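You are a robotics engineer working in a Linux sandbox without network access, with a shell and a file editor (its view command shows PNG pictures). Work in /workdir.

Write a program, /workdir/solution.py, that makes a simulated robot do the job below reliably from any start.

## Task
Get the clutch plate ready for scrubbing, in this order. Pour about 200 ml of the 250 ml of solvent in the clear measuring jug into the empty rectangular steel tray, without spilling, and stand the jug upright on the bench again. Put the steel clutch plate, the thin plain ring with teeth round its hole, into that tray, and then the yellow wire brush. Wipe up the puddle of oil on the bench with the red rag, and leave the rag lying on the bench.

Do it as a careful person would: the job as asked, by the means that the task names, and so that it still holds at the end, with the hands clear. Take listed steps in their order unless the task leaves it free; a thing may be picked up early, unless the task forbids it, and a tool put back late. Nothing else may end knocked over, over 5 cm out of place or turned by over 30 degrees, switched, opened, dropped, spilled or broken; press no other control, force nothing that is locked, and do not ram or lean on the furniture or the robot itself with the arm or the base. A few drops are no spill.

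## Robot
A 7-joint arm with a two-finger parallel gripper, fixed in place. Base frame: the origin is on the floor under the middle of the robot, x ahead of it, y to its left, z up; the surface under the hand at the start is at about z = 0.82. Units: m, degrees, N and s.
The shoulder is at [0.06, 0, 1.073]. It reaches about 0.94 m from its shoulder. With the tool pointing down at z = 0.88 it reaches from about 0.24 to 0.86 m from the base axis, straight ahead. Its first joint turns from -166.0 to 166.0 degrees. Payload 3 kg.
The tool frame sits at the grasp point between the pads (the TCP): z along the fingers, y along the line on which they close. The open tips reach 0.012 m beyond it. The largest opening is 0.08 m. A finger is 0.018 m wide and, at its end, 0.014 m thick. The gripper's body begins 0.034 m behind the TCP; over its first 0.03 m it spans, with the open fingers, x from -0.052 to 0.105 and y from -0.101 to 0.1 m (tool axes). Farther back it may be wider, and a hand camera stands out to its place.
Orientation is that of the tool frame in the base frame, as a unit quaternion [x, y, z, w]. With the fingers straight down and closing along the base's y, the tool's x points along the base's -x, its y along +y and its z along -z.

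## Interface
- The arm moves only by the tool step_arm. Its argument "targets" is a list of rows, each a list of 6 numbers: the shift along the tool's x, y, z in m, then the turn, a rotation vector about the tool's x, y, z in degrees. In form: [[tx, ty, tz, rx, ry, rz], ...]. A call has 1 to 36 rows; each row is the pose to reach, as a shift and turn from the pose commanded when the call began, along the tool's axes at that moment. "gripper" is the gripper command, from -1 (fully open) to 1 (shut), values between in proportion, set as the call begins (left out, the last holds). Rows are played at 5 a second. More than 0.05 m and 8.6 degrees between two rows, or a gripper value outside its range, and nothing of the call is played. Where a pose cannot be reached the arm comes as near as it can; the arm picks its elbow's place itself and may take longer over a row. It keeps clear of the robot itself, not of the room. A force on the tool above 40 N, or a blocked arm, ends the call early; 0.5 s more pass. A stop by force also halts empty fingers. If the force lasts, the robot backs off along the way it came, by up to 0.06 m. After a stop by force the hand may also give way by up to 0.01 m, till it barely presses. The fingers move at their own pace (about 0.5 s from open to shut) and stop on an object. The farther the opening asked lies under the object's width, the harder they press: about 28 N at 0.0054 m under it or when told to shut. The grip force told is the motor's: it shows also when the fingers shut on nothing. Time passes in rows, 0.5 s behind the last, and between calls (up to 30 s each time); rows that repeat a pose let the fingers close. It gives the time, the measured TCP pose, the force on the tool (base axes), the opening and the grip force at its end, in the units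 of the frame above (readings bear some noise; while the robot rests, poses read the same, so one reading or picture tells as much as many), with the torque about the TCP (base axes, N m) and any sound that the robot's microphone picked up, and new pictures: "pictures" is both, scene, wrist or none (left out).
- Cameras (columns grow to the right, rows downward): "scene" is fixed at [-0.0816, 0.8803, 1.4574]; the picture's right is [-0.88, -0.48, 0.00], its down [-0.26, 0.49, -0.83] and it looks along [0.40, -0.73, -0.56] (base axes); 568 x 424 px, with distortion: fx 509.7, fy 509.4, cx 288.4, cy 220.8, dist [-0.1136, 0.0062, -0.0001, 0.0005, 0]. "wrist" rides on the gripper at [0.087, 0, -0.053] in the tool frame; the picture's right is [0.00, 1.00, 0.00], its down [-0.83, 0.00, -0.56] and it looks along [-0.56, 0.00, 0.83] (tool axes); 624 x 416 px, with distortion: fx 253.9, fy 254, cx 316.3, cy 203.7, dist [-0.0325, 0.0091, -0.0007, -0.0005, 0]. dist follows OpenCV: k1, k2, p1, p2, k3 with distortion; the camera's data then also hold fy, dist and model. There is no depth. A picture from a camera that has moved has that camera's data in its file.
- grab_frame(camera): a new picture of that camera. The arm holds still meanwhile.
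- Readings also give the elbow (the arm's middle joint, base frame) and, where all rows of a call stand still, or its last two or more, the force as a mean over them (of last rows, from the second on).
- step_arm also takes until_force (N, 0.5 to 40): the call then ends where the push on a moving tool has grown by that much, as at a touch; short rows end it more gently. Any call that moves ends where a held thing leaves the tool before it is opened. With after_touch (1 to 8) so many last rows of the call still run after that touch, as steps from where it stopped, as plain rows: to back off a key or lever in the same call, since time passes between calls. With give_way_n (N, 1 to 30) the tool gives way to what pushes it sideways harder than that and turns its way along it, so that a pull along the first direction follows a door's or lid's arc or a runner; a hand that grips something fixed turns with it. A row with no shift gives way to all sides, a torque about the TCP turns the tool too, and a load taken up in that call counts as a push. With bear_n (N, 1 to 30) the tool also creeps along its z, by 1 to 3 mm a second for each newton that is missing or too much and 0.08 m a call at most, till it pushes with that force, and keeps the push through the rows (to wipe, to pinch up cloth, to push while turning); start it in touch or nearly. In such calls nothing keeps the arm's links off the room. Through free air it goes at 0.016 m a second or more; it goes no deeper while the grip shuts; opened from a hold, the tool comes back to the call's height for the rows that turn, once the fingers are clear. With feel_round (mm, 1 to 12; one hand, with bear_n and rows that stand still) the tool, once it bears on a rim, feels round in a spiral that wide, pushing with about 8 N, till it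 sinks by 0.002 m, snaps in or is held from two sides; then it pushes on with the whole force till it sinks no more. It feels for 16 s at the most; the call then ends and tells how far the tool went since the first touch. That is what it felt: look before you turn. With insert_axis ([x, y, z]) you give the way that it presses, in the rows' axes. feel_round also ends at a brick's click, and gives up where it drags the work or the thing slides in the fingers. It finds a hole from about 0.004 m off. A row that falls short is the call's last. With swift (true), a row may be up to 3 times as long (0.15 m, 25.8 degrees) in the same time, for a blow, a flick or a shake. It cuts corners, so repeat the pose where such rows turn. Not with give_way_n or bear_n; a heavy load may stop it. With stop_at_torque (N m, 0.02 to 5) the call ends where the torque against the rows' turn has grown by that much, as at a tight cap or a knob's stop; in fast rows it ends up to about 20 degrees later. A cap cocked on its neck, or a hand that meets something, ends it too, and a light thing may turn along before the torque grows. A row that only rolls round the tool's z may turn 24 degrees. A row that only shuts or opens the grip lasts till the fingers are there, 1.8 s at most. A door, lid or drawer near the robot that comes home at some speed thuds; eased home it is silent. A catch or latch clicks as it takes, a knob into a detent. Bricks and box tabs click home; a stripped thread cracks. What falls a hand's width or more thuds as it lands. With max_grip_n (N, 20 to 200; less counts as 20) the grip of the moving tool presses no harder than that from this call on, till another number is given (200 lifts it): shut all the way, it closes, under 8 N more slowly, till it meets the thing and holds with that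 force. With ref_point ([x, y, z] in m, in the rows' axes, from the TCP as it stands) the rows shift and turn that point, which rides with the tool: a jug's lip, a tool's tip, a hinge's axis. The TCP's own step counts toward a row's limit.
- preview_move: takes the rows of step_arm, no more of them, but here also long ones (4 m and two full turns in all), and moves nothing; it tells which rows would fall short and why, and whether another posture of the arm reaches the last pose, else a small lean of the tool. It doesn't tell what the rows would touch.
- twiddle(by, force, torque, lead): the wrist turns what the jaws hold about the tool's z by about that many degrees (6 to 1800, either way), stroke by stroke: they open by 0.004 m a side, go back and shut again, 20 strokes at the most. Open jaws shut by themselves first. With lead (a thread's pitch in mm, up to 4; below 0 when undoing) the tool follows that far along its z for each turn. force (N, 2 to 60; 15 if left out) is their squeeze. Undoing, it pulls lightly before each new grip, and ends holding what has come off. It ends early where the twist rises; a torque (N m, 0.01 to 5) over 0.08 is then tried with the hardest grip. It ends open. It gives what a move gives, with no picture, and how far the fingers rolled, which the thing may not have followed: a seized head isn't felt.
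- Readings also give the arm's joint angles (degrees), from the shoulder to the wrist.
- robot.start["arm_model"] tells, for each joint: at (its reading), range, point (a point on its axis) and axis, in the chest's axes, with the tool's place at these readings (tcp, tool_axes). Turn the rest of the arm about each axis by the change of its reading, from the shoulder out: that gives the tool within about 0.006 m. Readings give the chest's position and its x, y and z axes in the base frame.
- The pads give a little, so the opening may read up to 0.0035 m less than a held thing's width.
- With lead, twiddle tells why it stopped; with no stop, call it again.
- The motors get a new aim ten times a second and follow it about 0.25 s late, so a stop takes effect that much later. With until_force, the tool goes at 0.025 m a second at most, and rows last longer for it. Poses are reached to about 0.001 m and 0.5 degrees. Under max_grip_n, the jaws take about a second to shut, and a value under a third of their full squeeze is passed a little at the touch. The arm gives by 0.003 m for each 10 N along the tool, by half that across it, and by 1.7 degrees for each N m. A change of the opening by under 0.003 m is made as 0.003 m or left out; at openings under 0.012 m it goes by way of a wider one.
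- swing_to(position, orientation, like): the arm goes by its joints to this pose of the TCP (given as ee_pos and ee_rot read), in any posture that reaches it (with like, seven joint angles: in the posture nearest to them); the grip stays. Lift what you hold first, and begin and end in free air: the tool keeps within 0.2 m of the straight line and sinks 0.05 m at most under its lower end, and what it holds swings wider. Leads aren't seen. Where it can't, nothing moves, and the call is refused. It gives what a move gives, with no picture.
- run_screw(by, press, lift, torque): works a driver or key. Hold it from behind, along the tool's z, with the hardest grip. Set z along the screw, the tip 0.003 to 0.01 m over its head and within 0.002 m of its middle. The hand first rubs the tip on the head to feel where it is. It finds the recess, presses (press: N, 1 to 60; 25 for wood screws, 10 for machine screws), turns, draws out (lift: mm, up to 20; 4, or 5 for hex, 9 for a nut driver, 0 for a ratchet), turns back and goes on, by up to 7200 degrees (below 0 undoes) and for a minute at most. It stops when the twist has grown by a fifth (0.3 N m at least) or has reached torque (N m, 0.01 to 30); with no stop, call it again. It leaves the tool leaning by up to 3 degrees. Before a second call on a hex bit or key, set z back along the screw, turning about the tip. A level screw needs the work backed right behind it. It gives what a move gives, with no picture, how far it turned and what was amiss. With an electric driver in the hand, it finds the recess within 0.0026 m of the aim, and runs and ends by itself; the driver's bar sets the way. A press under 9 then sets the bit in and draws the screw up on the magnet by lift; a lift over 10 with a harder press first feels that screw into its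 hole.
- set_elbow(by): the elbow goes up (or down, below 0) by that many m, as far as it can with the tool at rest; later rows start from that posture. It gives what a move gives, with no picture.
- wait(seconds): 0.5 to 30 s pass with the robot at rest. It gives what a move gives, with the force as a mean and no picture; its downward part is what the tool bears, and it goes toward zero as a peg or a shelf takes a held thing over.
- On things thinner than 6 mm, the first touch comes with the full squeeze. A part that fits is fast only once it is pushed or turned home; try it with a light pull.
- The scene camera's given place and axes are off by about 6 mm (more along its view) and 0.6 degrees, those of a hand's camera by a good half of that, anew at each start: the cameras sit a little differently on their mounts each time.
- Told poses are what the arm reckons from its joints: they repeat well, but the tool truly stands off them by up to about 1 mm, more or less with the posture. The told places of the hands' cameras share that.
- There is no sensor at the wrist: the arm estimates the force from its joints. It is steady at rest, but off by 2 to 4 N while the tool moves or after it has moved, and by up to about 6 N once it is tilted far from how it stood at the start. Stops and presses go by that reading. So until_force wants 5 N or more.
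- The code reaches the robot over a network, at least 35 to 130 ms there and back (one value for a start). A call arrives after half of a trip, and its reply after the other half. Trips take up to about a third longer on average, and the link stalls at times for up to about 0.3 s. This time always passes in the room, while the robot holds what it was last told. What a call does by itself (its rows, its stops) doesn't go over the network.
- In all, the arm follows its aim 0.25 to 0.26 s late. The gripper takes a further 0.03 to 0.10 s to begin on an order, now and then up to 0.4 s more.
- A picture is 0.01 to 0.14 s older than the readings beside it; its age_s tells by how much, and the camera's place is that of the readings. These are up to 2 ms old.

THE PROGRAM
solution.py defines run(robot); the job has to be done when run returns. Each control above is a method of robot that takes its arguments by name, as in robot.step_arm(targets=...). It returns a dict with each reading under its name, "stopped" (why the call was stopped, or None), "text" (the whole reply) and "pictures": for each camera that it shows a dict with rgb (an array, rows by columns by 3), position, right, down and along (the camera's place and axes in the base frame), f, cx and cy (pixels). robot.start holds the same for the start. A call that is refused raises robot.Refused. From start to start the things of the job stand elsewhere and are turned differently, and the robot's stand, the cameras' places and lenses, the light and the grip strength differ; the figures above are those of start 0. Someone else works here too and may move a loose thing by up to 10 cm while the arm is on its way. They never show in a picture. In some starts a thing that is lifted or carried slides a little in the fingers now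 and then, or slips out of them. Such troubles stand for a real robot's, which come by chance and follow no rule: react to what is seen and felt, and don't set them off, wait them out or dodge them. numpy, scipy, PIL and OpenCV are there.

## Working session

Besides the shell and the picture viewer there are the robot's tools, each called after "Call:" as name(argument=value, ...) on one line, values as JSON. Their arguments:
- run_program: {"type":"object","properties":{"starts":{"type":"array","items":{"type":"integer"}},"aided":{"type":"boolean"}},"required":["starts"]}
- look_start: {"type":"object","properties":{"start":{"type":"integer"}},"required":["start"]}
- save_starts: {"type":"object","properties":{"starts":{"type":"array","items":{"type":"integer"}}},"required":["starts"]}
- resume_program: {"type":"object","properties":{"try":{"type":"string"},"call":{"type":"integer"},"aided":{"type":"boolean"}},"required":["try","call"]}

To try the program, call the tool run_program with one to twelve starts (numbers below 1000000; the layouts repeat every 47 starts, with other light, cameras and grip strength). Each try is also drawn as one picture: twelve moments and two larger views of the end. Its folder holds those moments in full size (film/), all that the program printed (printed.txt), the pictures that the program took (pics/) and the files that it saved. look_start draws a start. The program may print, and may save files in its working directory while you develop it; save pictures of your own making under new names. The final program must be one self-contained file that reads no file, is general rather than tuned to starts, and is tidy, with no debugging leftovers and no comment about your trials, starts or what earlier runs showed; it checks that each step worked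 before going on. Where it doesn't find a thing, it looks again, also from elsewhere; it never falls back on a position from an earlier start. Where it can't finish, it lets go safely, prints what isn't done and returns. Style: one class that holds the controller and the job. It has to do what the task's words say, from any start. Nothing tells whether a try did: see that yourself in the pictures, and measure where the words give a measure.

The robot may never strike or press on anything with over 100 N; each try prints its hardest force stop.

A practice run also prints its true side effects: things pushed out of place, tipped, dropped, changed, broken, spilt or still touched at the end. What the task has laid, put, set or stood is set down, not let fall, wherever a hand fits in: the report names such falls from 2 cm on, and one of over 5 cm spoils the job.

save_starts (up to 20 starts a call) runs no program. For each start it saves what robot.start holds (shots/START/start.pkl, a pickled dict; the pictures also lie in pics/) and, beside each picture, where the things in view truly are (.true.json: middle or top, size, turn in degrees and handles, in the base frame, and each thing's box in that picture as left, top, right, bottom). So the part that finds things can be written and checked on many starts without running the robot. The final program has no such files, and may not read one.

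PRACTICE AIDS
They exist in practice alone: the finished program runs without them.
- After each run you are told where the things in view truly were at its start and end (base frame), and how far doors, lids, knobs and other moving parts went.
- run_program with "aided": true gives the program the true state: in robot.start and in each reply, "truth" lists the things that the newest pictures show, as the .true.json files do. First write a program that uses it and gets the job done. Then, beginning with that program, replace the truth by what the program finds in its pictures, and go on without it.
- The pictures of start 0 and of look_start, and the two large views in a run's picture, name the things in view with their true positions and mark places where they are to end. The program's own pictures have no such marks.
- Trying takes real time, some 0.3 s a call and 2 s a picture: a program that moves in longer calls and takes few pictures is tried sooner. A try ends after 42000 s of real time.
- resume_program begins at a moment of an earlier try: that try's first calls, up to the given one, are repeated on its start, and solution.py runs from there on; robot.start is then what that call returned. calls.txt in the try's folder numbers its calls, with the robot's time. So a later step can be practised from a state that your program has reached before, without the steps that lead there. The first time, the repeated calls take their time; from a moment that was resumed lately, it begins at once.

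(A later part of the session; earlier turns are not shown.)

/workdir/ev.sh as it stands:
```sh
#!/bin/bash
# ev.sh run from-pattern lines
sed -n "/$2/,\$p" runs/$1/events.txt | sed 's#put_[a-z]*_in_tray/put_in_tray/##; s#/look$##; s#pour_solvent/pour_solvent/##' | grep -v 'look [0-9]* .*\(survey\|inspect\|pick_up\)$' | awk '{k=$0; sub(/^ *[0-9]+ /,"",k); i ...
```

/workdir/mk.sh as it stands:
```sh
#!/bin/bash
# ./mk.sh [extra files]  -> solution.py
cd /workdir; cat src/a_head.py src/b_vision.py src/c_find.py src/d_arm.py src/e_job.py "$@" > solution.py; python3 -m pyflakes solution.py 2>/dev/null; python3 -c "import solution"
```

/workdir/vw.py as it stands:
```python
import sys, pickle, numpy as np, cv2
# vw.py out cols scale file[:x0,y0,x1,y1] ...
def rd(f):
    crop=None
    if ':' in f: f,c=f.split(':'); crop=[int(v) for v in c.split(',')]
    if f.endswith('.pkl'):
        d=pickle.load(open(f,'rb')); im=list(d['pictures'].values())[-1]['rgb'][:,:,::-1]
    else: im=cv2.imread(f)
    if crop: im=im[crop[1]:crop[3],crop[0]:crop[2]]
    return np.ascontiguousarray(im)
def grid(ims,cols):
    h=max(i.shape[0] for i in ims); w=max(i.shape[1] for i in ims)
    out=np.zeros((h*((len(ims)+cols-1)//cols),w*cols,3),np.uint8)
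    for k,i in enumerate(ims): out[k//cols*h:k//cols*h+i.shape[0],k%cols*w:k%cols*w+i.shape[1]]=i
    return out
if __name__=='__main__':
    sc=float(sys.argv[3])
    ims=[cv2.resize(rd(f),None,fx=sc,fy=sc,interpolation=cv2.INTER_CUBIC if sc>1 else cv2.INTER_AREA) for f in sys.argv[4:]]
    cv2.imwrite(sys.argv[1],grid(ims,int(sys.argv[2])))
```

```bash
cd /workdir && ./ev.sh 029_start58 "put_plate" 40; echo; ./ev.sh 029_start65 "take_jug" 44
```

```text
  230 shut pick_up [0.386, -0.62, 0.833] 47 w 0.029 35.9 j3 -7.5
  231   move-fail pick_up [0.386, -0.62, 0.852] [0.386, -0.62, 0.863] w 0.0 stopped in row 4: the held thing left the tool; the commanded pose is 
  231 open [0.386, -0.62, 0.852] 47 w 0.0
  253 shut pick_up [0.404, -0.63, 0.833] 17 w 0.03 36.0 j3 -1.3
  259   move-fail lower_into_tray/travel [0.442, -0.224, 0.864] [0.441, -0.224, 0.86] w 0.0 stopped in row 20: the held thing left the tool; the commanded pose is
  259 open [0.442, -0.224, 0.864] 60 w 0.0
  281 shut pick_up [0.472, -0.326, 0.833] 38 w 0.029 36.1 j3 -1.8
  282   move-fail pick_up [0.472, -0.326, 0.842] [0.472, -0.326, 0.863] w 0.0 stopped in row 3: the held thing left the tool; the commanded pose is 
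  282 open [0.472, -0.326, 0.842] 38 w 0.0
  301 shut pick_up [0.473, -0.319, 0.832] 38 w 0.029 35.5 j3 -2.9
  309 open [0.629, -0.297, 0.844] 43 w 0.029
  337 shut pick_up [0.381, -0.134, 0.833] 129 w 0.014 36.0 j3 -5.5
  341   move-fail lower_into_tray/travel [0.441, -0.223, 0.866] [0.46, -0.259, 0.863] w 0.0 stopped in row 6: the held thing left the tool; the commanded pose is 
  341 open [0.441, -0.223, 0.866] 125 w 0.0
  366 shut pick_up [0.416, -0.174, 0.835] -54 w 0.014 35.6 j3 0.7
  370   move-fail lower_into_tray/travel [0.418, -0.177, 0.914] [0.46, -0.259, 0.865] w 0.0 stopped in row 5: the held thing left the tool; the commanded pose is 
  370 open [0.418, -0.177, 0.914] -49 w 0.0
  395 shut pick_up [0.408, -0.135, 0.834] 122 w 0.014 35.6 j3 -4.5
  404 open [0.62, -0.259, 0.843] 115 w 0.014
  459 shut wipe_oil/pinch_rag [0.649, -0.531, 0.834] 0 w 0.002 35.7 j3 -2.8
  493 open [0.625, -0.546, 0.836] 0 w 0.002
  512 look 58 approach_jug
  513 look 59 approach_jug
  513 AMOUNT 58.944
  520 shut take_jug/take_jug [0.451, 0.041, 0.939] 103 w 0.022 36.3 j3 -2.1
  520 look 60 take_jug/take_jug
  524 look 61 take_jug/take_jug/check_jug/check_jug
  524   sag -0.0 tilt 0.1 true [0]
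  534 dumped 0.175

   73 shut take_jug/take_jug [0.255, 0.524, 0.938] -115 w 0.022 44.1 j3 -17.9
   73 look 11 take_jug/take_jug
   76 look 12 take_jug/take_jug/check_jug/check_jug
   76   sag 0.2 tilt 0.2 true [0]
   91 look 13 pour/check_jug/check_jug
   91   sag 1.6 tilt 39.2 true [38]
   93 look 14 pour/check_jug/check_jug
   93   sag 2.0 tilt 50.2 true [49]
  100 look 15 pour/check_jug/check_jug
  100   JUG SLID
  100   sag -1.4 tilt 65.1 true [67]
  103 look 16 stand_jug/check_jug/check_jug
  103   sag -2.7 tilt 36.6 true [40]
  116 look 17 stand_jug/check_jug/check_jug
  116   sag -2.6 tilt 2.9 true [1]
  122 open [0.253, 0.525, 0.942] -115 w 0.022
  162 look 22 approach_jug
  164 look 23 approach_jug
  164 AMOUNT 197.833
  171 shut take_jug/take_jug [0.254, 0.527, 0.94] -116 w 0.022 44.3 j3 -26.0
  171 look 24 take_jug/take_jug
  174 look 25 take_jug/take_jug/check_jug/check_jug
  174   sag 0.2 tilt 0.5 true [0]
  174   short pour/plan_pour [0.642, 0.335, 1.055] 124 [95.2, 6.0, -26.0, 119.6, 3.6, 55.1, 113.5]
  180 look 26 pour/check_jug/check_jug
  180   sag 0.9 tilt 38.4 true [38]
  183 look 27 pour/check_jug/check_jug
  183   sag 0.2 tilt 49.2 true [49]
  190 look 28 pour/check_jug/check_jug
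  190   sag 0.8 tilt 68.9 true [68]
  193 look 29 pour/check_jug/check_jug
  193   sag 1.3 tilt 74.3 true [73]
  200 look 30 pour/check_jug/check_jug
  200   sag 1.0 tilt 77.6 true [77]
  204 look 31 stand_jug/check_jug/check_jug
  204   sag 1.0 tilt 38.3 true [37]
  204   short stand_jug [0.31, 0.54, 0.94] 99 [68.6, 20.8, -34.1, 97.6, 51.9, 73.0, 72.3]
  216 look 32 stand_jug/check_jug/check_jug
  216   sag 0.4 tilt 0.6 true [0]
  222 open [0.267, 0.484, 0.94] 52 w 0.022
  228 look 33 approach_jug
  230 look 34 approach_jug
  231 AMOUNT 59.722
  257 shut pick_up [0.432, 0.096, 0.832] 45 w 0.029 43.7 j3 0.0
```

```bash
cd /workdir && ./mk.sh && cp solution.py tmp/final_v3c.py && wc -l solution.py && grep -n -i "truth\|pickle\|open(\"\|trial\|start [0-9]" solution.py
```

```text
1258 solution.py
293:        trials = guess + lattice(*[np.arange(-round(span / step), round(span / step) + 1) * step
296:                                 for part in np.array_split(trials, 1 + len(trials) // 1000)])
297:        guess, spans, steps = trials[scores.argmax()], steps * (spans > 0), steps / 3
```

Call:
run_program(starts=[1001,1002,1003,1004,1005,1006,1007,1008,1009,1010,1011,1012])

```text
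start 1001: the program ran to its end; ended at 295 s after 204 calls; force stops 0; side effects: none; picture: runs/030_start1001/film.png
truly, at the start (base frame, m): measuring jug middle [0.182, 0.412, 0.892], turned -137.0 degrees; wash tray middle [0.587, 0.29, 0.847], turned 135.0 degrees; workbench top top [0.593, 0.338, 0.82], turned -45.0 degrees; steel clutch plate middle [0.585, -0.051, 0.821], turned -42.0 degrees; yellow wire brush middle [0.302, 0.186, 0.826], turned -157.0 degrees; red rag middle [0.806, 0.142, 0.823], its own corners [[0.833, -0.022, 0.821], [0.963, 0.157, 0.821], [0.778, 0.302, 0.821], [0.642, 0.122, 0.821]], 99% lying open
truly, at the end (base frame, m): measuring jug middle [0.231, 0.43, 0.892], turned -20.0 degrees; wash tray middle [0.587, 0.29, 0.847], turned 135.0 degrees; workbench top top [0.593, 0.338, 0.82], turned -45.0 degrees; yellow wire brush middle [0.585, 0.291, 0.831], turned -45.0 degrees; red rag middle [0.746, 0.085, 0.827], its own corners [[0.705, 0.009, 0.821], [0.839, 0.117, 0.821], [0.649, 0.169, 0.834], [0.649, 0.056, 0.821]], 43% lying open; clutch hub middle [0.67, 0.416, 0.837], turned 45.0 degrees; oil dish middle [0.812, 0.359, 0.838], turned 45.0 degrees
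The jug stands again, with about 45 ml left in it.
The job is done.

start 1002: the program ran to its end; ended at 361 s after 276 calls; force stops 0; side effects: spilled 11 ml or g; something was spilt; steel clutch plate was let fall 3 cm into its place; picture: runs/030_start1002/film.png
truly, at the start (base frame, m): measuring jug middle [0.148, 0.463, 0.892], turned -37.0 degrees; wash tray middle [0.587, 0.29, 0.847], turned 135.0 degrees; workbench top top [0.593, 0.338, 0.82], turned -45.0 degrees; steel clutch plate middle [0.569, -0.09, 0.821], turned 43.0 degrees; yellow wire brush middle [0.339, 0.162, 0.826], turned -60.0 degrees; red rag middle [0.806, 0.142, 0.823], its own corners [[0.833, -0.022, 0.821], [0.963, 0.157, 0.821], [0.778, 0.302, 0.821], [0.642, 0.122, 0.821]], 99% lying open
truly, at the end (base frame, m): measuring jug middle [0.156, 0.479, 0.892], turned -10.0 degrees; wash tray middle [0.587, 0.29, 0.847], turned 135.0 degrees; workbench top top [0.593, 0.338, 0.82], turned -45.0 degrees; steel clutch plate middle [0.548, 0.272, 0.851], turned 94.0 degrees; yellow wire brush middle [0.339, 0.162, 0.826], turned -60.0 degrees; red rag middle [0.806, 0.142, 0.823], its own corners [[0.833, -0.022, 0.821], [0.963, 0.157, 0.821], [0.778, 0.302, 0.821], [0.642, 0.122, 0.821]], 99% lying open; clutch hub middle [0.67, 0.416, 0.837], turned 45.0 degrees; oil dish middle [0.812, 0.359, 0.838], turned 45.0 degrees; clutch spring middle [0.741, 0.536, 0.835], turned 45.0 degrees; clutch spring middle [0.789, 0.488, 0.835], turned 45.0 degrees; clutch spring middle [0.771, 0.517, 0.835], turned 45.0 degrees; clutch bolt middle [0.667, 0.589, 0.828], turned 53.0 degrees; friction disc middle [0.38, 0.508, 0.828], turned 71.0 degrees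; clutch spring middle [0.819, 0.469, 0.835], turned 45.0 degrees; friction disc middle [0.378, 0.51, 0.825], turned 58.0 degrees; friction disc middle [0.377, 0.511, 0.822], turned 45.0 degrees
The jug stands again, with about 60 ml left in it.
Not done: put the plate into the tray; put the brush into the tray; wipe up the oil (the plate is out of reach).

start 1003: the program ran to its end; ended at 306 s after 208 calls; force stops 0; side effects: none; picture: runs/030_start1003/film.png
truly, at the start (base frame, m): measuring jug middle [0.362, 0.19, 0.892], turned -8.0 degrees; wash tray middle [0.62, -0.26, 0.847], turned 90.0 degrees; workbench top top [0.658, -0.23, 0.82], turned -90.0 degrees; steel clutch plate middle [0.364, -0.672, 0.821], turned -43.0 degrees; yellow wire brush middle [0.322, -0.142, 0.826], turned 127.0 degrees; red rag middle [0.67, -0.52, 0.823], its own corners [[0.574, -0.654, 0.821], [0.791, -0.62, 0.821], [0.764, -0.386, 0.821], [0.54, -0.417, 0.821]], 99% lying open; friction disc middle [0.628, 0.041, 0.828], turned 26.0 degrees; friction disc middle [0.628, 0.043, 0.825], turned 13.0 degrees; friction disc middle [0.628, 0.045, 0.822], turned 0.0 degrees
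truly, at the end (base frame, m): measuring jug middle [0.379, 0.21, 0.892], turned -54.0 degrees; wash tray middle [0.62, -0.26, 0.847], turned 90.0 degrees; workbench top top [0.658, -0.23, 0.82], turned -90.0 degrees; yellow wire brush middle [0.619, -0.259, 0.83], turned -90.0 degrees; red rag middle [0.621, -0.503, 0.831], its own corners [[0.652, -0.602, 0.821], [0.617, -0.421, 0.821], [0.546, -0.424, 0.821], [0.52, -0.505, 0.821]], 40% lying open; clutch hub middle [0.768, -0.23, 0.837], turned 0.0 degrees; oil dish middle [0.828, -0.37, 0.838], turned 0.0 degrees
The jug stands again, with about 65 ml left in it.
The job is done.

start 1004: the program ran to its end; ended at 322 s after 214 calls; force stops 0; side effects: none; picture: runs/030_start1004/film.png
truly, at the start (base frame, m): measuring jug middle [0.171, 0.449, 0.892], turned 131.0 degrees; wash tray middle [0.622, 0.325, 0.847], turned 135.0 degrees; workbench top top [0.628, 0.373, 0.82], turned -45.0 degrees; steel clutch plate middle [0.763, -0.087, 0.821], turned -18.0 degrees; yellow wire brush middle [0.511, 0.452, 0.826], turned -129.0 degrees; red rag middle [0.841, 0.177, 0.823], its own corners [[0.868, 0.014, 0.821], [0.998, 0.192, 0.821], [0.813, 0.338, 0.821], [0.677, 0.158, 0.821]], 99% lying open; friction disc middle [0.415, 0.544, 0.828], turned 71.0 degrees; friction disc middle [0.414, 0.545, 0.825], turned 58.0 degrees; friction disc middle [0.412, 0.547, 0.822], turned 45.0 degrees
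truly, at the end (base frame, m): measuring jug middle [0.19, 0.429, 0.892], turned -15.0 degrees; wash tray middle [0.622, 0.325, 0.847], turned 135.0 degrees; workbench top top [0.628, 0.373, 0.82], turned -45.0 degrees; yellow wire brush middle [0.624, 0.328, 0.83], turned -46.0 degrees; red rag middle [0.82, 0.085, 0.827], its own corners [[0.724, -0.022, 0.821], [0.93, 0.053, 0.821], [0.803, 0.2, 0.821], [0.738, 0.159, 0.821]], 54% lying open; clutch hub middle [0.706, 0.451, 0.837], turned 45.0 degrees; oil dish middle [0.847, 0.395, 0.838], turned 45.0 degrees
The jug stands again, with about 54 ml left in it.
The job is done.

start 1005: the program ran to its end; ended at 342 s after 253 calls; force stops 0; side effects: none; picture: runs/030_start1005/film.png
truly, at the start (base frame, m): measuring jug middle [0.308, 0.47, 0.892], turned 135.0 degrees; wash tray middle [0.587, 0.361, 0.847], turned 135.0 degrees; workbench top top [0.593, 0.409, 0.82], turned -45.0 degrees; steel clutch plate middle [0.397, 0.117, 0.821], turned -40.0 degrees; yellow wire brush middle [0.271, 0.302, 0.826], turned -69.0 degrees; red rag middle [0.806, 0.213, 0.823], its own corners [[0.833, 0.049, 0.821], [0.962, 0.228, 0.821], [0.778, 0.373, 0.821], [0.642, 0.193, 0.821]], 99% lying open
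truly, at the end (base frame, m): measuring jug middle [0.238, 0.558, 0.892], turned -16.0 degrees; wash tray middle [0.587, 0.361, 0.847], turned 135.0 degrees; workbench top top [0.593, 0.409, 0.82], turned -45.0 degrees; steel clutch plate middle [0.588, 0.36, 0.825], turned -25.0 degrees; yellow wire brush middle [0.584, 0.36, 0.831], turned -46.0 degrees; red rag middle [0.766, 0.213, 0.829], its own corners [[0.78, 0.104, 0.821], [0.825, 0.317, 0.821], [0.681, 0.259, 0.821], [0.674, 0.155, 0.821]], 45% lying open; clutch hub middle [0.67, 0.486, 0.837], turned 45.0 degrees; oil dish middle [0.812, 0.43, 0.838], turned 45.0 degrees
The jug stands again, with about 58 ml left in it.
The job is done.

start 1006: the program ran to its end; ended at 322 s after 224 calls; force stops 0; side effects: none; picture: runs/030_start1006/film.png
truly, at the start (base frame, m): measuring jug middle [0.163, 0.318, 0.892], turned 141.0 degrees; wash tray middle [0.552, 0.325, 0.847], turned 135.0 degrees; workbench top top [0.557, 0.373, 0.82], turned -45.0 degrees; steel clutch plate middle [0.571, -0.069, 0.821], turned 151.0 degrees; yellow wire brush middle [0.377, 0.226, 0.826], turned -116.0 degrees; red rag middle [0.771, 0.177, 0.823], its own corners [[0.798, 0.014, 0.821], [0.927, 0.192, 0.821], [0.743, 0.338, 0.821], [0.606, 0.157, 0.821]], 99% lying open; friction disc middle [0.344, 0.544, 0.828], turned 71.0 degrees; friction disc middle [0.343, 0.545, 0.825], turned 58.0 degrees; friction disc middle [0.342, 0.547, 0.822], turned 45.0 degrees; clutch hub middle [0.635, 0.451, 0.837], turned 45.0 degrees
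truly, at the end (base frame, m): measuring jug middle [0.222, 0.413, 0.892], turned -19.0 degrees; wash tray middle [0.552, 0.325, 0.847], turned 135.0 degrees; workbench top top [0.557, 0.373, 0.82], turned -45.0 degrees; yellow wire brush middle [0.548, 0.328, 0.831], turned -45.0 degrees; red rag middle [0.726, 0.11, 0.829], its own corners [[0.639, 0.02, 0.836], [0.799, 0.156, 0.821], [0.653, 0.149, 0.821], [0.651, 0.073, 0.821]], 34% lying open; clutch hub middle [0.635, 0.451, 0.837], turned 45.0 degrees; oil dish middle [0.776, 0.394, 0.838], turned 45.0 degrees
The jug stands again, with about 62 ml left in it.
The job is done.

start 1007: the program ran to its end; ended at 372 s after 258 calls; force stops 0; side effects: none; picture: runs/030_start1007/film.png
truly, at the start (base frame, m): measuring jug middle [0.416, 0.233, 0.892], turned 117.0 degrees; wash tray middle [0.62, -0.21, 0.847], turned 90.0 degrees; workbench top top [0.658, -0.18, 0.82], turned -90.0 degrees; steel clutch plate middle [0.333, -0.435, 0.821], turned -133.0 degrees; yellow wire brush middle [0.357, -0.086, 0.826], turned -16.0 degrees; red rag middle [0.67, -0.47, 0.823], its own corners [[0.574, -0.604, 0.821], [0.791, -0.57, 0.821], [0.764, -0.336, 0.821], [0.54, -0.367, 0.821]], 99% lying open
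truly, at the end (base frame, m): measuring jug middle [0.44, 0.207, 0.892], turned -60.0 degrees; wash tray middle [0.62, -0.21, 0.847], turned 90.0 degrees; workbench top top [0.658, -0.18, 0.82], turned -90.0 degrees; yellow wire brush middle [0.62, -0.211, 0.83], turned 90.0 degrees; red rag middle [0.62, -0.476, 0.829], its own corners [[0.567, -0.605, 0.821], [0.735, -0.498, 0.821], [0.591, -0.356, 0.821], [0.51, -0.429, 0.821]], 55% lying open; clutch hub middle [0.768, -0.18, 0.837], turned 0.0 degrees; oil dish middle [0.828, -0.32, 0.838], turned 0.0 degrees
truly, parts that move: degreaser spray trigger turns from 0 (shut) to 20 (open) degrees: -0 at the start, -0 to -0 on the way, -0 at the end
The jug stands again, with about 54 ml left in it.
The job is done.

start 1008: the program ran to its end; ended at 388 s after 263 calls; force stops 0; side effects: none; picture: runs/030_start1008/film.png
truly, at the start (base frame, m): measuring jug middle [0.211, 0.39, 0.892], turned -121.0 degrees; wash tray middle [0.513, 0.355, 0.847], turned 35.0 degrees; workbench top top [0.628, 0.373, 0.82], turned -45.0 degrees; steel clutch plate middle [0.671, -0.015, 0.821], turned -60.0 degrees; yellow wire brush middle [0.365, 0.267, 0.826], turned 129.0 degrees; red rag middle [0.841, 0.177, 0.823], its own corners [[0.868, 0.014, 0.821], [0.998, 0.192, 0.821], [0.813, 0.338, 0.821], [0.677, 0.158, 0.821]], 99% lying open; friction disc middle [0.415, 0.544, 0.828], turned 71.0 degrees; friction disc middle [0.414, 0.545, 0.825], turned 58.0 degrees; friction disc middle [0.412, 0.547, 0.822], turned 45.0 degrees
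truly, at the end (base frame, m): measuring jug middle [0.184, 0.431, 0.892], turned -60.0 degrees; wash tray middle [0.508, 0.351, 0.847], turned 35.0 degrees; workbench top top [0.628, 0.373, 0.82], turned -45.0 degrees; yellow wire brush middle [0.504, 0.347, 0.831], turned 36.0 degrees; red rag middle [0.827, 0.235, 0.835], its own corners [[0.864, 0.28, 0.821], [0.925, 0.299, 0.821], [0.724, 0.232, 0.821], [0.763, 0.143, 0.821]], 33% lying open; clutch hub middle [0.706, 0.451, 0.837], turned 45.0 degrees; oil dish middle [0.847, 0.395, 0.838], turned 45.0 degrees
The jug stands again, with about 57 ml left in it.
The job is done.

start 1009: the program ran to its end; ended at 299 s after 214 calls; force stops 0; side effects: none; picture: runs/030_start1009/film.png
truly, at the start (base frame, m): measuring jug middle [0.17, 0.501, 0.892], turned 104.0 degrees; wash tray middle [0.622, 0.325, 0.847], turned 135.0 degrees; workbench top top [0.628, 0.373, 0.82], turned -45.0 degrees; steel clutch plate middle [0.641, 0.018, 0.821], turned 41.0 degrees; yellow wire brush middle [0.333, 0.238, 0.826], turned 105.0 degrees; red rag middle [0.841, 0.177, 0.823], its own corners [[0.868, 0.014, 0.821], [0.998, 0.192, 0.821], [0.813, 0.338, 0.821], [0.677, 0.158, 0.821]], 99% lying open
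truly, at the end (base frame, m): measuring jug middle [0.192, 0.481, 0.892], turned -14.0 degrees; wash tray middle [0.622, 0.325, 0.847], turned 135.0 degrees; workbench top top [0.628, 0.373, 0.82], turned -45.0 degrees; yellow wire brush middle [0.624, 0.323, 0.831], turned 136.0 degrees; red rag middle [0.791, 0.115, 0.828], its own corners [[0.812, -0.021, 0.821], [0.843, 0.146, 0.821], [0.702, 0.193, 0.821], [0.705, 0.094, 0.821]], 41% lying open; clutch hub middle [0.706, 0.451, 0.837], turned 45.0 degrees; oil dish middle [0.847, 0.395, 0.838], turned 45.0 degrees
truly, parts that move: degreaser spray trigger turns from 0 (shut) to 20 (open) degrees: -0 at the start, -0 to -0 on the way, -0 at the end
The jug stands again, with about 54 ml left in it.
The job is done.

start 1010: the program ran to its end; ended at 331 s after 233 calls; force stops 0; side effects: none; picture: runs/030_start1010/film.png
truly, at the start (base frame, m): measuring jug middle [0.294, 0.334, 0.892], turned 42.0 degrees; wash tray middle [0.587, 0.29, 0.847], turned 135.0 degrees; workbench top top [0.593, 0.338, 0.82], turned -45.0 degrees; steel clutch plate middle [0.634, -0.012, 0.821], turned -118.0 degrees; yellow wire brush middle [0.395, 0.132, 0.826], turned -59.0 degrees; red rag middle [0.806, 0.142, 0.823], its own corners [[0.833, -0.021, 0.821], [0.962, 0.157, 0.821], [0.778, 0.302, 0.821], [0.642, 0.122, 0.821]], 99% lying open; clutch hub middle [0.67, 0.416, 0.837], turned 45.0 degrees; friction disc middle [0.38, 0.508, 0.828], turned 71.0 degrees; oil dish middle [0.812, 0.359, 0.838], turned 45.0 degrees; friction disc middle [0.378, 0.51, 0.825], turned 58.0 degrees; friction disc middle [0.377, 0.511, 0.822], turned 45.0 degrees
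truly, at the end (base frame, m): measuring jug middle [0.273, 0.355, 0.892], turned -29.0 degrees; wash tray middle [0.587, 0.29, 0.847], turned 135.0 degrees; workbench top top [0.593, 0.338, 0.82], turned -45.0 degrees; yellow wire brush middle [0.585, 0.293, 0.831], turned -46.0 degrees; red rag middle [0.775, 0.051, 0.828], its own corners [[0.72, -0.028, 0.821], [0.846, -0.022, 0.821], [0.779, 0.181, 0.825], [0.681, 0.101, 0.821]], 44% lying open; clutch hub middle [0.67, 0.416, 0.837], turned 45.0 degrees; oil dish middle [0.812, 0.359, 0.838], turned 45.0 degrees
The jug stands again, with about 32 ml left in it.
The job is done.

start 1011: the program ran to its end; ended at 305 s after 205 calls; force stops 0; side effects: none; picture: runs/030_start1011/film.png
truly, at the start (base frame, m): measuring jug middle [0.265, 0.372, 0.892], turned -154.0 degrees; wash tray middle [0.622, 0.325, 0.847], turned 135.0 degrees; workbench top top [0.628, 0.373, 0.82], turned -45.0 degrees; steel clutch plate middle [0.651, -0.09, 0.821], turned -48.0 degrees; yellow wire brush middle [0.442, 0.252, 0.826], turned 4.0 degrees; red rag middle [0.842, 0.177, 0.823], its own corners [[0.868, 0.014, 0.821], [0.998, 0.192, 0.821], [0.813, 0.338, 0.821], [0.677, 0.157, 0.821]], 99% lying open; friction disc middle [0.415, 0.544, 0.828], turned 71.0 degrees; friction disc middle [0.414, 0.545, 0.825], turned 58.0 degrees; friction disc middle [0.412, 0.547, 0.822], turned 45.0 degrees
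truly, at the end (base frame, m): measuring jug middle [0.253, 0.404, 0.892], turned -24.0 degrees; wash tray middle [0.622, 0.325, 0.847], turned 135.0 degrees; workbench top top [0.628, 0.373, 0.82], turned -45.0 degrees; yellow wire brush middle [0.621, 0.322, 0.831], turned 135.0 degrees; red rag middle [0.771, 0.111, 0.829], its own corners [[0.745, 0.033, 0.821], [0.832, 0.16, 0.821], [0.677, 0.195, 0.821], [0.673, 0.077, 0.821]], 38% lying open; clutch hub middle [0.706, 0.451, 0.837], turned 45.0 degrees; oil dish middle [0.847, 0.394, 0.838], turned 45.0 degrees
The jug stands again, with about 51 ml left in it.
The job is done.

start 1012: the program ran to its end; ended at 312 s after 217 calls; force stops 0; side effects: none; picture: runs/030_start1012/film.png
truly, at the start (base frame, m): measuring jug middle [0.125, 0.48, 0.892], turned 122.0 degrees; wash tray middle [0.552, 0.325, 0.847], turned 135.0 degrees; workbench top top [0.557, 0.373, 0.82], turned -45.0 degrees; steel clutch plate middle [0.542, -0.091, 0.821], turned -60.0 degrees; yellow wire brush middle [0.277, 0.182, 0.826], turned -38.0 degrees; red rag middle [0.771, 0.177, 0.823], its own corners [[0.798, 0.014, 0.821], [0.927, 0.192, 0.821], [0.743, 0.338, 0.821], [0.606, 0.157, 0.821]], 99% lying open; friction disc middle [0.344, 0.544, 0.828], turned 71.0 degrees; friction disc middle [0.343, 0.545, 0.825], turned 58.0 degrees; friction disc middle [0.342, 0.547, 0.822], turned 45.0 degrees
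truly, at the end (base frame, m): measuring jug middle [0.142, 0.457, 0.892], turned -8.0 degrees; wash tray middle [0.552, 0.325, 0.847], turned 135.0 degrees; workbench top top [0.557, 0.373, 0.82], turned -45.0 degrees; steel clutch plate middle [0.552, 0.325, 0.825], turned -14.0 degrees; yellow wire brush middle [0.55, 0.326, 0.831], turned -45.0 degrees; red rag middle [0.716, 0.134, 0.834], its own corners [[0.667, 0.047, 0.821], [0.777, 0.17, 0.821], [0.622, 0.198, 0.821], [0.629, 0.074, 0.821]], 42% lying open; clutch hub middle [0.635, 0.451, 0.837], turned 45.0 degrees; oil dish middle [0.776, 0.394, 0.838], turned 45.0 degrees
The jug stands again, with about 55 ml left in it.
The job is done.
```

```bash
cd /workdir; ls runs/030_start1002 runs/030_start1002/film; ls runs/030_start1002/pics | wc -l; awk '{printf "%s:%s:%s ", $1,$2,substr($4,1,4)} NR%12==0{print ""}' runs/030_start1002/calls.txt | head -24
```

```text
runs/030_start1002:
calls.txt
film
film.png
pics
printed.txt
solution.py

runs/030_start1002/film:
00_0s.png
01_18s.png
02_45s.png
03_66s.png
04_84s.png
05_112s.png
06_139s.png
07_179s.png
08_212s.png
09_251s.png
10_310s.png
11_361s.png
120
1:1.2:step 2:1.3:prev 3:2.5:step 4:5.2:swin 5:5.3:prev 6:6.5:step 7:6.6:grab 8:6.8:prev 9:10.0:step 10:10.1:grab 11:10.3:prev 12:13.5:step 
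13:13.6:grab 14:13.8:prev 15:15.0:step 16:17.5:swin 17:17.6:prev 18:18.8:step 19:18.9:grab 20:19.1:prev 21:22.3:step 22:22.4:grab 23:26.6:prev 24:27.8:step 
25:31.9:swin 26:32.0:prev 27:33.2:step 28:33.4:grab 29:33.5:prev 30:34.7:step 31:37.7:swin 32:37.8:prev 33:39.0:step 34:39.1:grab 35:39.3:prev 36:40.5:step 
37:45.4:swin 38:45.5:prev 39:46.7:step 40:46.9:grab 41:49.2:prev 42:50.4:step 43:53.1:swin 44:53.2:prev 45:54.6:step 46:54.8:grab 47:60.2:step 48:60.3:prev 
49:61.8:step 50:64.3:swin 51:64.4:prev 52:65.8:step 53:65.9:grab 54:67.1:step 55:67.2:grab 56:72.1:step 57:74.1:step 58:74.2:grab 59:77.2:step 60:78.8:step 
61:80.0:step 62:80.1:prev 63:81.3:step 64:84.0:swin 65:84.1:prev 66:85.3:step 67:85.4:grab 68:85.6:prev 69:86.8:step 70:89.8:swin 71:90.0:prev 72:91.2:step 
73:91.2:grab 74:91.4:prev 75:92.6:step 76:97.5:swin 77:97.6:prev 78:98.8:step 79:98.9:grab 80:100.5:prev 81:101.7:step 82:104.6:swin 83:104.7:prev 84:106.1:step 
85:106.2:grab 86:107.8:step 87:107.9:prev 88:112.5:step 89:112.6:grab 90:113.8:step 91:113.9:grab 92:119.0:step 93:121.0:step 94:121.1:grab 95:124.3:step 96:124.5:grab 
97:124.6:prev 98:124.7:prev 99:130.7:step 100:136.0:step 101:136.1:grab 102:138.5:step 103:138.6:grab 104:145.7:step 105:145.8:grab 106:148.9:step 107:149.0:grab 108:151.9:step 
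109:155.5:wait 110:155.6:grab 111:159.5:step 112:159.6:grab 113:159.8:prev 114:164.4:step 115:169.6:step 116:169.9:grab 117:171.3:step 118:173.7:step 119:177.5:step 120:178.9:step 
121:180.5:step 122:182.3:step 123:183.5:step 124:183.6:prev 125:185.0:step 126:185.1:grab 127:186.4:step 128:186.5:grab 129:188.0:step 130:188.2:prev 131:189.4:step 132:192.6:swin 
133:192.7:prev 134:194.1:step 135:194.2:grab 136:196.2:prev 137:200.2:step 138:200.3:grab 139:200.6:prev 140:204.2:step 141:204.3:grab 142:205.8:step 143:207.2:step 144:209.8:step 
145:211.6:step 146:213.2:step 147:213.4:prev 148:213.5:prev 149:217.1:step 150:219.1:step 151:220.5:step 152:221.5:step 153:222.9:step 154:223.0:prev 155:225.0:step 156:227.0:swin 
157:227.1:prev 158:228.5:step 159:228.6:grab 160:228.8:prev 161:230.3:step 162:232.5:swin 163:232.6:prev 164:234.1:step 165:234.1:grab 166:234.4:prev 167:235.9:step 168:238.1:swin 
169:238.2:prev 170:239.7:step 171:239.8:grab 172:240.0:prev 173:241.4:step 174:243.7:swin 175:243.8:prev 176:245.2:step 177:245.3:grab 178:245.6:prev 179:247.0:step 180:250.8:swin 
181:250.9:prev 182:252.3:step 183:252.5:grab 184:253.8:step 185:253.9:prev 186:255.3:step 187:257.9:swin 188:258.0:prev 189:259.2:step 190:259.3:grab 191:259.5:prev 192:262.7:step 
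193:262.8:grab 194:263.0:prev 195:264.2:step 196:266.3:swin 197:266.4:prev 198:267.7:step 199:267.8:grab 200:267.9:prev 201:271.2:step 202:271.3:grab 203:271.4:prev 204:272.6:step 
205:274.8:swin 206:275.0:prev 207:276.2:step 208:276.3:grab 209:279.5:step 210:279.6:prev 211:282.4:step 212:282.5:grab 213:282.7:prev 214:285.9:step 215:286.0:grab 216:286.1:prev 
217:289.4:step 218:289.5:grab 219:289.6:prev 220:290.8:step 221:293.0:swin 222:293.1:prev 223:294.4:step 224:294.5:grab 225:294.6:prev 226:297.9:step 227:297.9:grab 228:301.2:step 
229:301.3:prev 230:303.5:step 231:303.6:grab 232:303.8:prev 233:307.0:step 234:307.1:grab 235:307.2:prev 236:310.4:step 237:310.5:grab 238:310.7:prev 239:313.9:step 240:314.0:grab 
241:314.2:prev 242:315.4:step 243:317.8:swin 244:317.9:prev 245:319.1:step 246:319.2:grab 247:322.4:step 248:322.6:prev 249:324.8:step 250:324.9:grab 251:325.1:prev 252:328.2:step 
253:328.4:grab 254:328.5:prev 255:329.7:step 256:332.1:swin 257:332.2:prev 258:333.4:step 259:333.5:grab 260:333.6:prev 261:336.8:step 262:336.9:grab 263:337.1:prev 264:338.3:step 
265:340.3:swin 266:340.4:prev 267:341.6:step 268:341.7:grab 269:344.1:prev 270:345.3:step 271:348.1:swin 272:348.2:prev 273:351.2:step 274:351.3:grab 275:358.4:prev 276:360.6:step 
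```

View /workdir/runs/030_start1002/film.png

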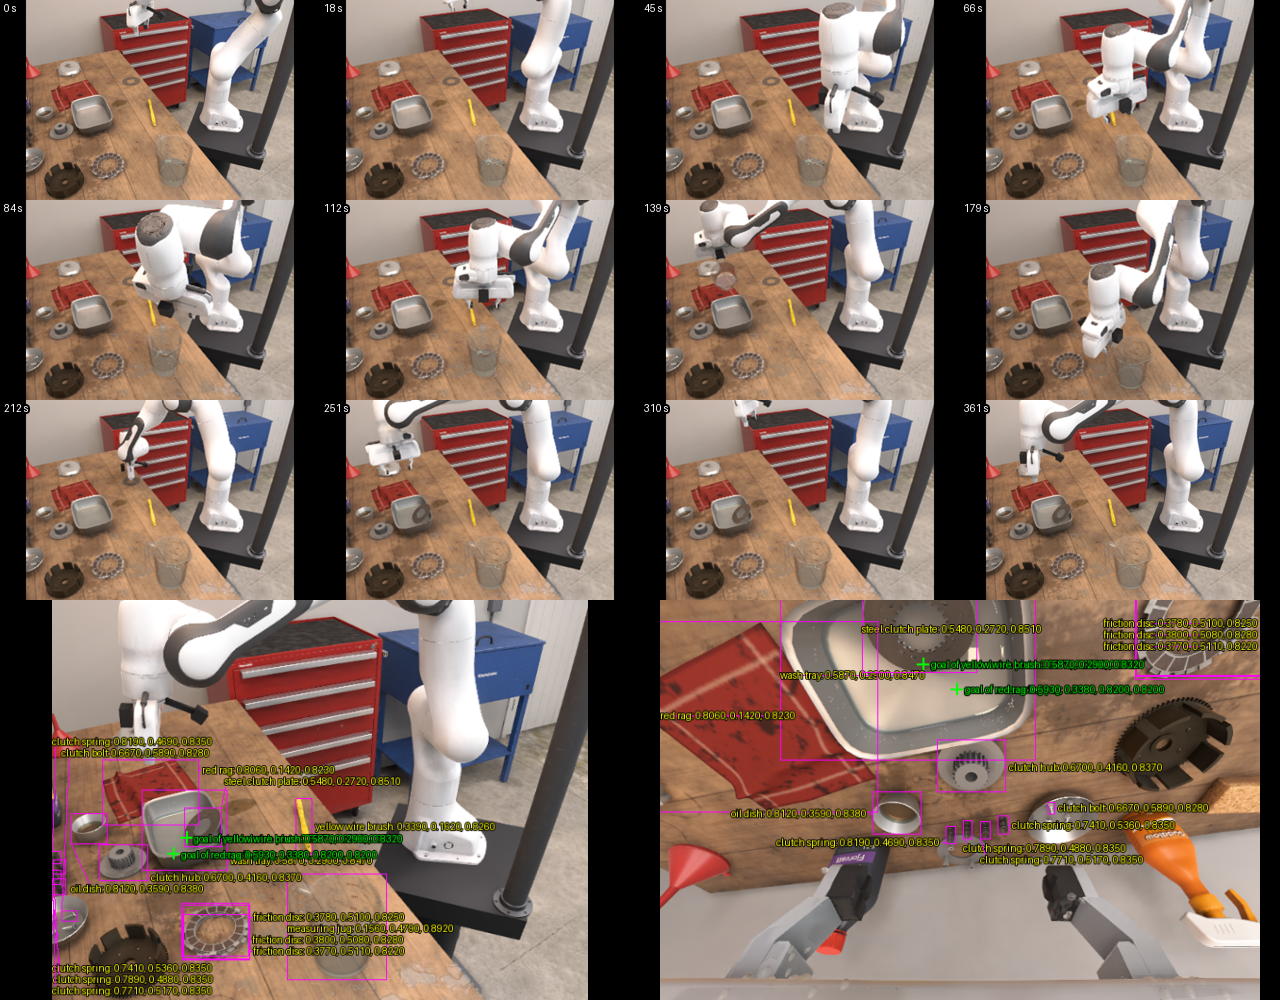

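```bash
cd /workdir && ls runs/030_start1002/pics | grep png | tr '\n' ' '; sed -n 55,62p runs/030_start1002/calls.txt; sed -n 145,153p runs/030_start1002/calls.txt; cat runs/030_start1002/pics/$(ls runs/030_start1002/pics | grep json | head -1)
```

```text
000_scene.png 000_wrist.png 008_wrist.png 011_wrist.png 015_wrist.png 022_wrist.png 025_wrist.png 033_wrist.png 040_wrist.png 047_wrist.png 054_wrist.png 063_wrist.png 065_wrist.png 069_wrist.png 080_wrist.png 087_wrist.png 094_wrist.png 101_wrist.png 106_wrist.png 108_wrist.png 112_wrist.png 114_wrist.png 120_wrist.png 123_wrist.png 125_wrist.png 128_wrist.png 131_wrist.png 134_wrist.png 139_wrist.png 150_wrist.png 152_wrist.png 160_wrist.png 164_wrist.png 167_wrist.png 187_wrist.png 193_wrist.png 200_wrist.png 206_wrist.png 213_wrist.png 220_wrist.png 223_wrist.png 230_wrist.png 233_wrist.png 239_wrist.png 244_wrist.png 247_wrist.png 250_wrist.png 257_wrist.png 260_wrist.png 264_wrist.png 267_wrist.png 271_wrist.png 274_wrist.png 280_wrist.png 284_wrist.png 288_wrist.png 294_wrist.png 297_wrist.png 303_wrist.png 310_wrist.png 55 67.2 s grab_frame
56 72.1 s step_arm
57 74.1 s step_arm
58 74.2 s grab_frame
59 77.2 s step_arm
60 78.8 s step_arm
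61 80.0 s step_arm
62 80.1 s preview_move
145 211.6 s step_arm
146 213.2 s step_arm
147 213.4 s preview_move
148 213.5 s preview_move
149 217.1 s step_arm
150 219.1 s step_arm
151 220.5 s step_arm
152 221.5 s step_arm
153 222.9 s step_arm
{"position": [0.0016, 0.9569, 1.5089], "right": [-0.9407, -0.3392, 0.0], "down": [-0.1981, 0.5496, -0.8116], "along": [0.2753, -0.7635, -0.5842], "f": 488.2, "cx": 288.4, "cy": 220.8, "fy": 487.9, "dist": [-0.1136, 0.0062, -0.0001, 0.0005, 0], "model": "radial", "age_s": 0.108}
```

```bash
cd /workdir && python3 - <<'E'
import cv2
from vw import grid
d='runs/030_start1002/'
ims=[cv2.imread(d+f'pics/{n}_wrist.png') for n in ('069','080','112','187')]
cv2.imwrite('tmp/a.png',grid(ims,2))
E
```

```text
(no output)
```

View /workdir/tmp/a.png

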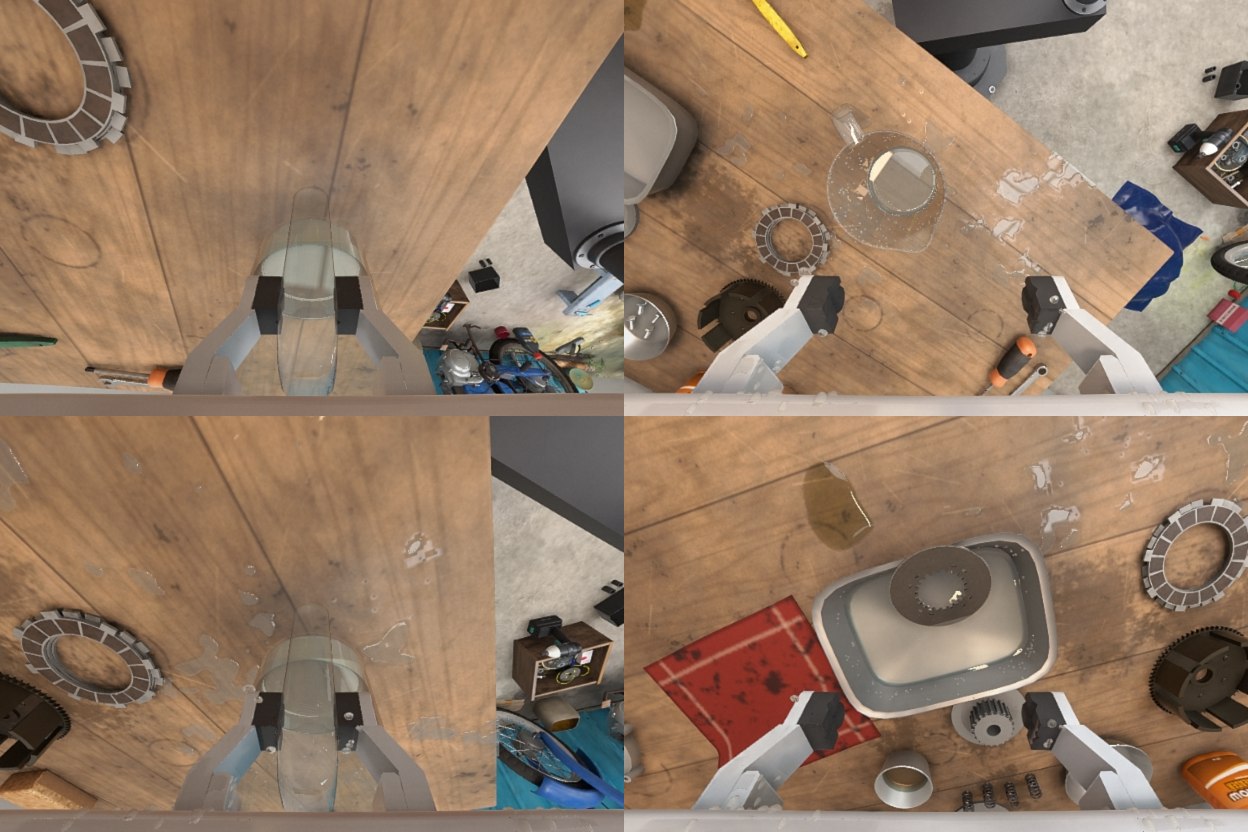

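```bash
cd /workdir && python3 - <<'E'
import cv2,glob
from vw import grid
ims=[]
for s in range(1001,1013):
    if s==1002: continue
    d=f'runs/030_start{s}/'
    im=cv2.imread(sorted(glob.glob(d+'pics/*_wrist.png'))[-1]); im=cv2.resize(im,None,fx=.66,fy=.66,interpolation=cv2.INTER_AREA)
    cv2.putText(im,str(s),(5,20),0,.7,(255,255,255),2); ims.append(im)
cv2.imwrite('tmp/a.png',grid(ims,3))
E
diff <(sed -n '/def lower_into_tray/,/def slide_into/p' runs/025_start*/solution.py | head -45) /dev/null | cut -c3-; cat tmp/x5.py; ls -d runs/025* runs/026*
```

```text
45d0
    def lower_into_tray(self, kind, hold):
        """Carries the held thing to the tray and lowers it as far as the hand fits in."""
        options, tray, away = [], turn("z", self.tray.yaw), turn("z", bearing(self.tray.place))
        for yaw, shift, outward in product(kind.yaws, (0, -0.5, 0.5, -1, 1), (0, 4, 8)):
            place = self.tray.place + tray @ (shift * kind.room) + (TRAY_FLOOR + 0.002) * UP
            pose = tool_for((place, away @ turn("y", -outward) @ away.T @ turn("z", self.tray.yaw + yaw)), hold)
            lift = max(0.002 - self.clearance(pose, kind.opening), place[2] - placed(self.load, pose)[:, 2].min())
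            cost = 100 * lift + abs(shift) / 3 + outward / 5 + abs(twist_of(pose) - 45) / 400
            options.append((cost, raised(pose, lift)))
        for pose in self.reachable(options, 0.08):
            for slope in (15, 8, 0):
                beside, *slant = self.way_over_rim(pose, slope)
                if self.in_reach(*self.route(beside), *slant, pose):
                    if self.travel(beside, speed=0.2) and self.move(*slant, raised(pose, 0.01)):
                        self.lower(pose)
                    elif self.holds(kind.widths):
                        raise RuntimeError(f"the {kind.name} met something on its way")
                    return
        raise RuntimeError("the tray is out of reach")

    def way_over_rim(self, pose, slope):
        """A low pose beside the handier long side of the tray, and the ends of a slant from there toward a pose."""
        across = 0.16 * turn("z", self.tray.yaw)[:, 1]
        out = min(across, -across,
                  key=lambda way: np.linalg.norm(pose[0] + way - self.pose[0]) + 2 * radius_of(pose[0] + way))
        tilt = Rotation.from_rotvec(slope * unit(np.cross(out, UP)), degrees=True).as_matrix()
        slant = [(pose[0] + tilt @ out, tilt @ pose[1]), (pose[0], tilt @ pose[1])]
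        return (np.r_[(pose[0] + out)[:2], self.pose[0][2]], pose[1]), *self.lifted_clear(slant, 0.008)

    def slide_into_the_open(self, kind, thing):
    def lower_into_tray(s,kind,hold):
        s.force=kind.name not in s.did; s.did.add(kind.name); s.kind=kind; return super().lower_into_tray(kind,hold)
    def move(s,*c,**k):
        if getattr(s,'force',False) and len(c)==3 and s.who().endswith('lower_into_tray/move') or getattr(s,'force',False) and len(c)==3 and s.who().endswith('lower_into_tray'):
            s.force=False; f=s.fr; mid=(c[0][0]*(1-f)+c[1][0]*f,c[0][1]); super().move(c[0],mid); s.open(s.kind.opening); s.say('FORCED',f); s.state=s.robot.wait(seconds=1); return False
        return super().move(*c,**k)
    def look(s):
        v=super().look(); s.say('   ',[(t['name'][:7],t['centre'],t['tilt']) for t in s.log[-1]['truth'] if 'plate' in t['name'] or 'brush' in t['name']]); return v
    def run(s):
        s.did=set(); s.survey(); s.tray=find_tray(s.views,s.bench); s.jug=find_jug(s.views,s.bench,250) or SimpleNamespace(place=np.array([0,2,.82]),yaw=0)
        s.fr=(0.2,0.33,0.44)[int(abs(s.jug.place[0])*1e5)%3]; print('fraction',s.fr)
        try: s.put_plate_in_tray(); s.put_brush_in_tray(); print('ok')
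        except RuntimeError as e: print('FAILED',e)
Dev=X
"""Gets a clutch plate ready for scrubbing: pours the solvent, fills the tray, wipes up the oil.
class X(Dev):
    # forced release on the first attempt of each thing, to test recovery
    def lower_into_tray(s,kind,hold):
        if kind.name in s.did: return super().lower_into_tray(kind,hold)
        s.did.add(kind.name); mode=s.mode[kind.name=='brush']; T=turn('z',s.tray.yaw); out=T[:,1]*np.sign(T[:,1]@(s.pud.place-s.tray.place)); R=s.pose[1]
        if kind.name=='brush' and mode=='rim': R=min((fingers_down(s.tray.yaw+k) for k in (0,180)),key=lambda R:abs(twist_of((s.tray.place,R))-45))
        if mode=='oil': c,z=s.pud.place+.02*unit(s.tray.place-s.pud.place),.862
        if mode=='rim': c,z=s.tray.place+out*(.0825+(.05 if kind.name=='plate' else .025)),.897
        if mode=='rag':
            e=s.rag.cells[s.rag.depth>.01]; c=e[(radius_of(e)+2*np.maximum(.08-beside_tray(e,s.tray),0)).argmin()]; z=.862
        p=c-R@hold[0]; p[2]=z
        s.move(*s.route((p,R))); s.open(kind.opening); s.say('FORCED',mode); s.state=s.robot.wait(seconds=1)
    def look(s):
        v=super().look(); s.say('   ',[(t['name'][:7],t['centre'],t['tilt']) for t in s.log[-1]['truth'] if 'plate' in t['name'] or 'brush' in t['name']]); return v
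    def run(s):
        s.did=set(); s.survey(); s.tray=find_tray(s.views,s.bench); s.jug=find_jug(s.views,s.bench,250) or SimpleNamespace(place=np.array([0,2,.82]),yaw=0)
        s.pud=find_puddle(s.views,s.bench); s.rag=find_rag(s.views,s.bench)
        s.mode=MODES[round(s.robot.start['truth'][0]['centre'][0],3)] if 0 else [('oil','rim'),('rag','oil'),('rim','rag')][int(abs(s.jug.place[0])*1e5)%3]; print(s.mode)
        try: s.put_plate_in_tray(); s.put_brush_in_tray(); s.wipe_oil(); print('ok')
        except RuntimeError as e: print('FAILED',e)
Dev=X
runs/025_start0
runs/025_start40
runs/025_start46
runs/025_start5
runs/025_start6
runs/025_start9
runs/026_start1
runs/026_start11
runs/026_start18
runs/026_start2
runs/026_start22
runs/026_start26
runs/026_start3
runs/026_start5
```

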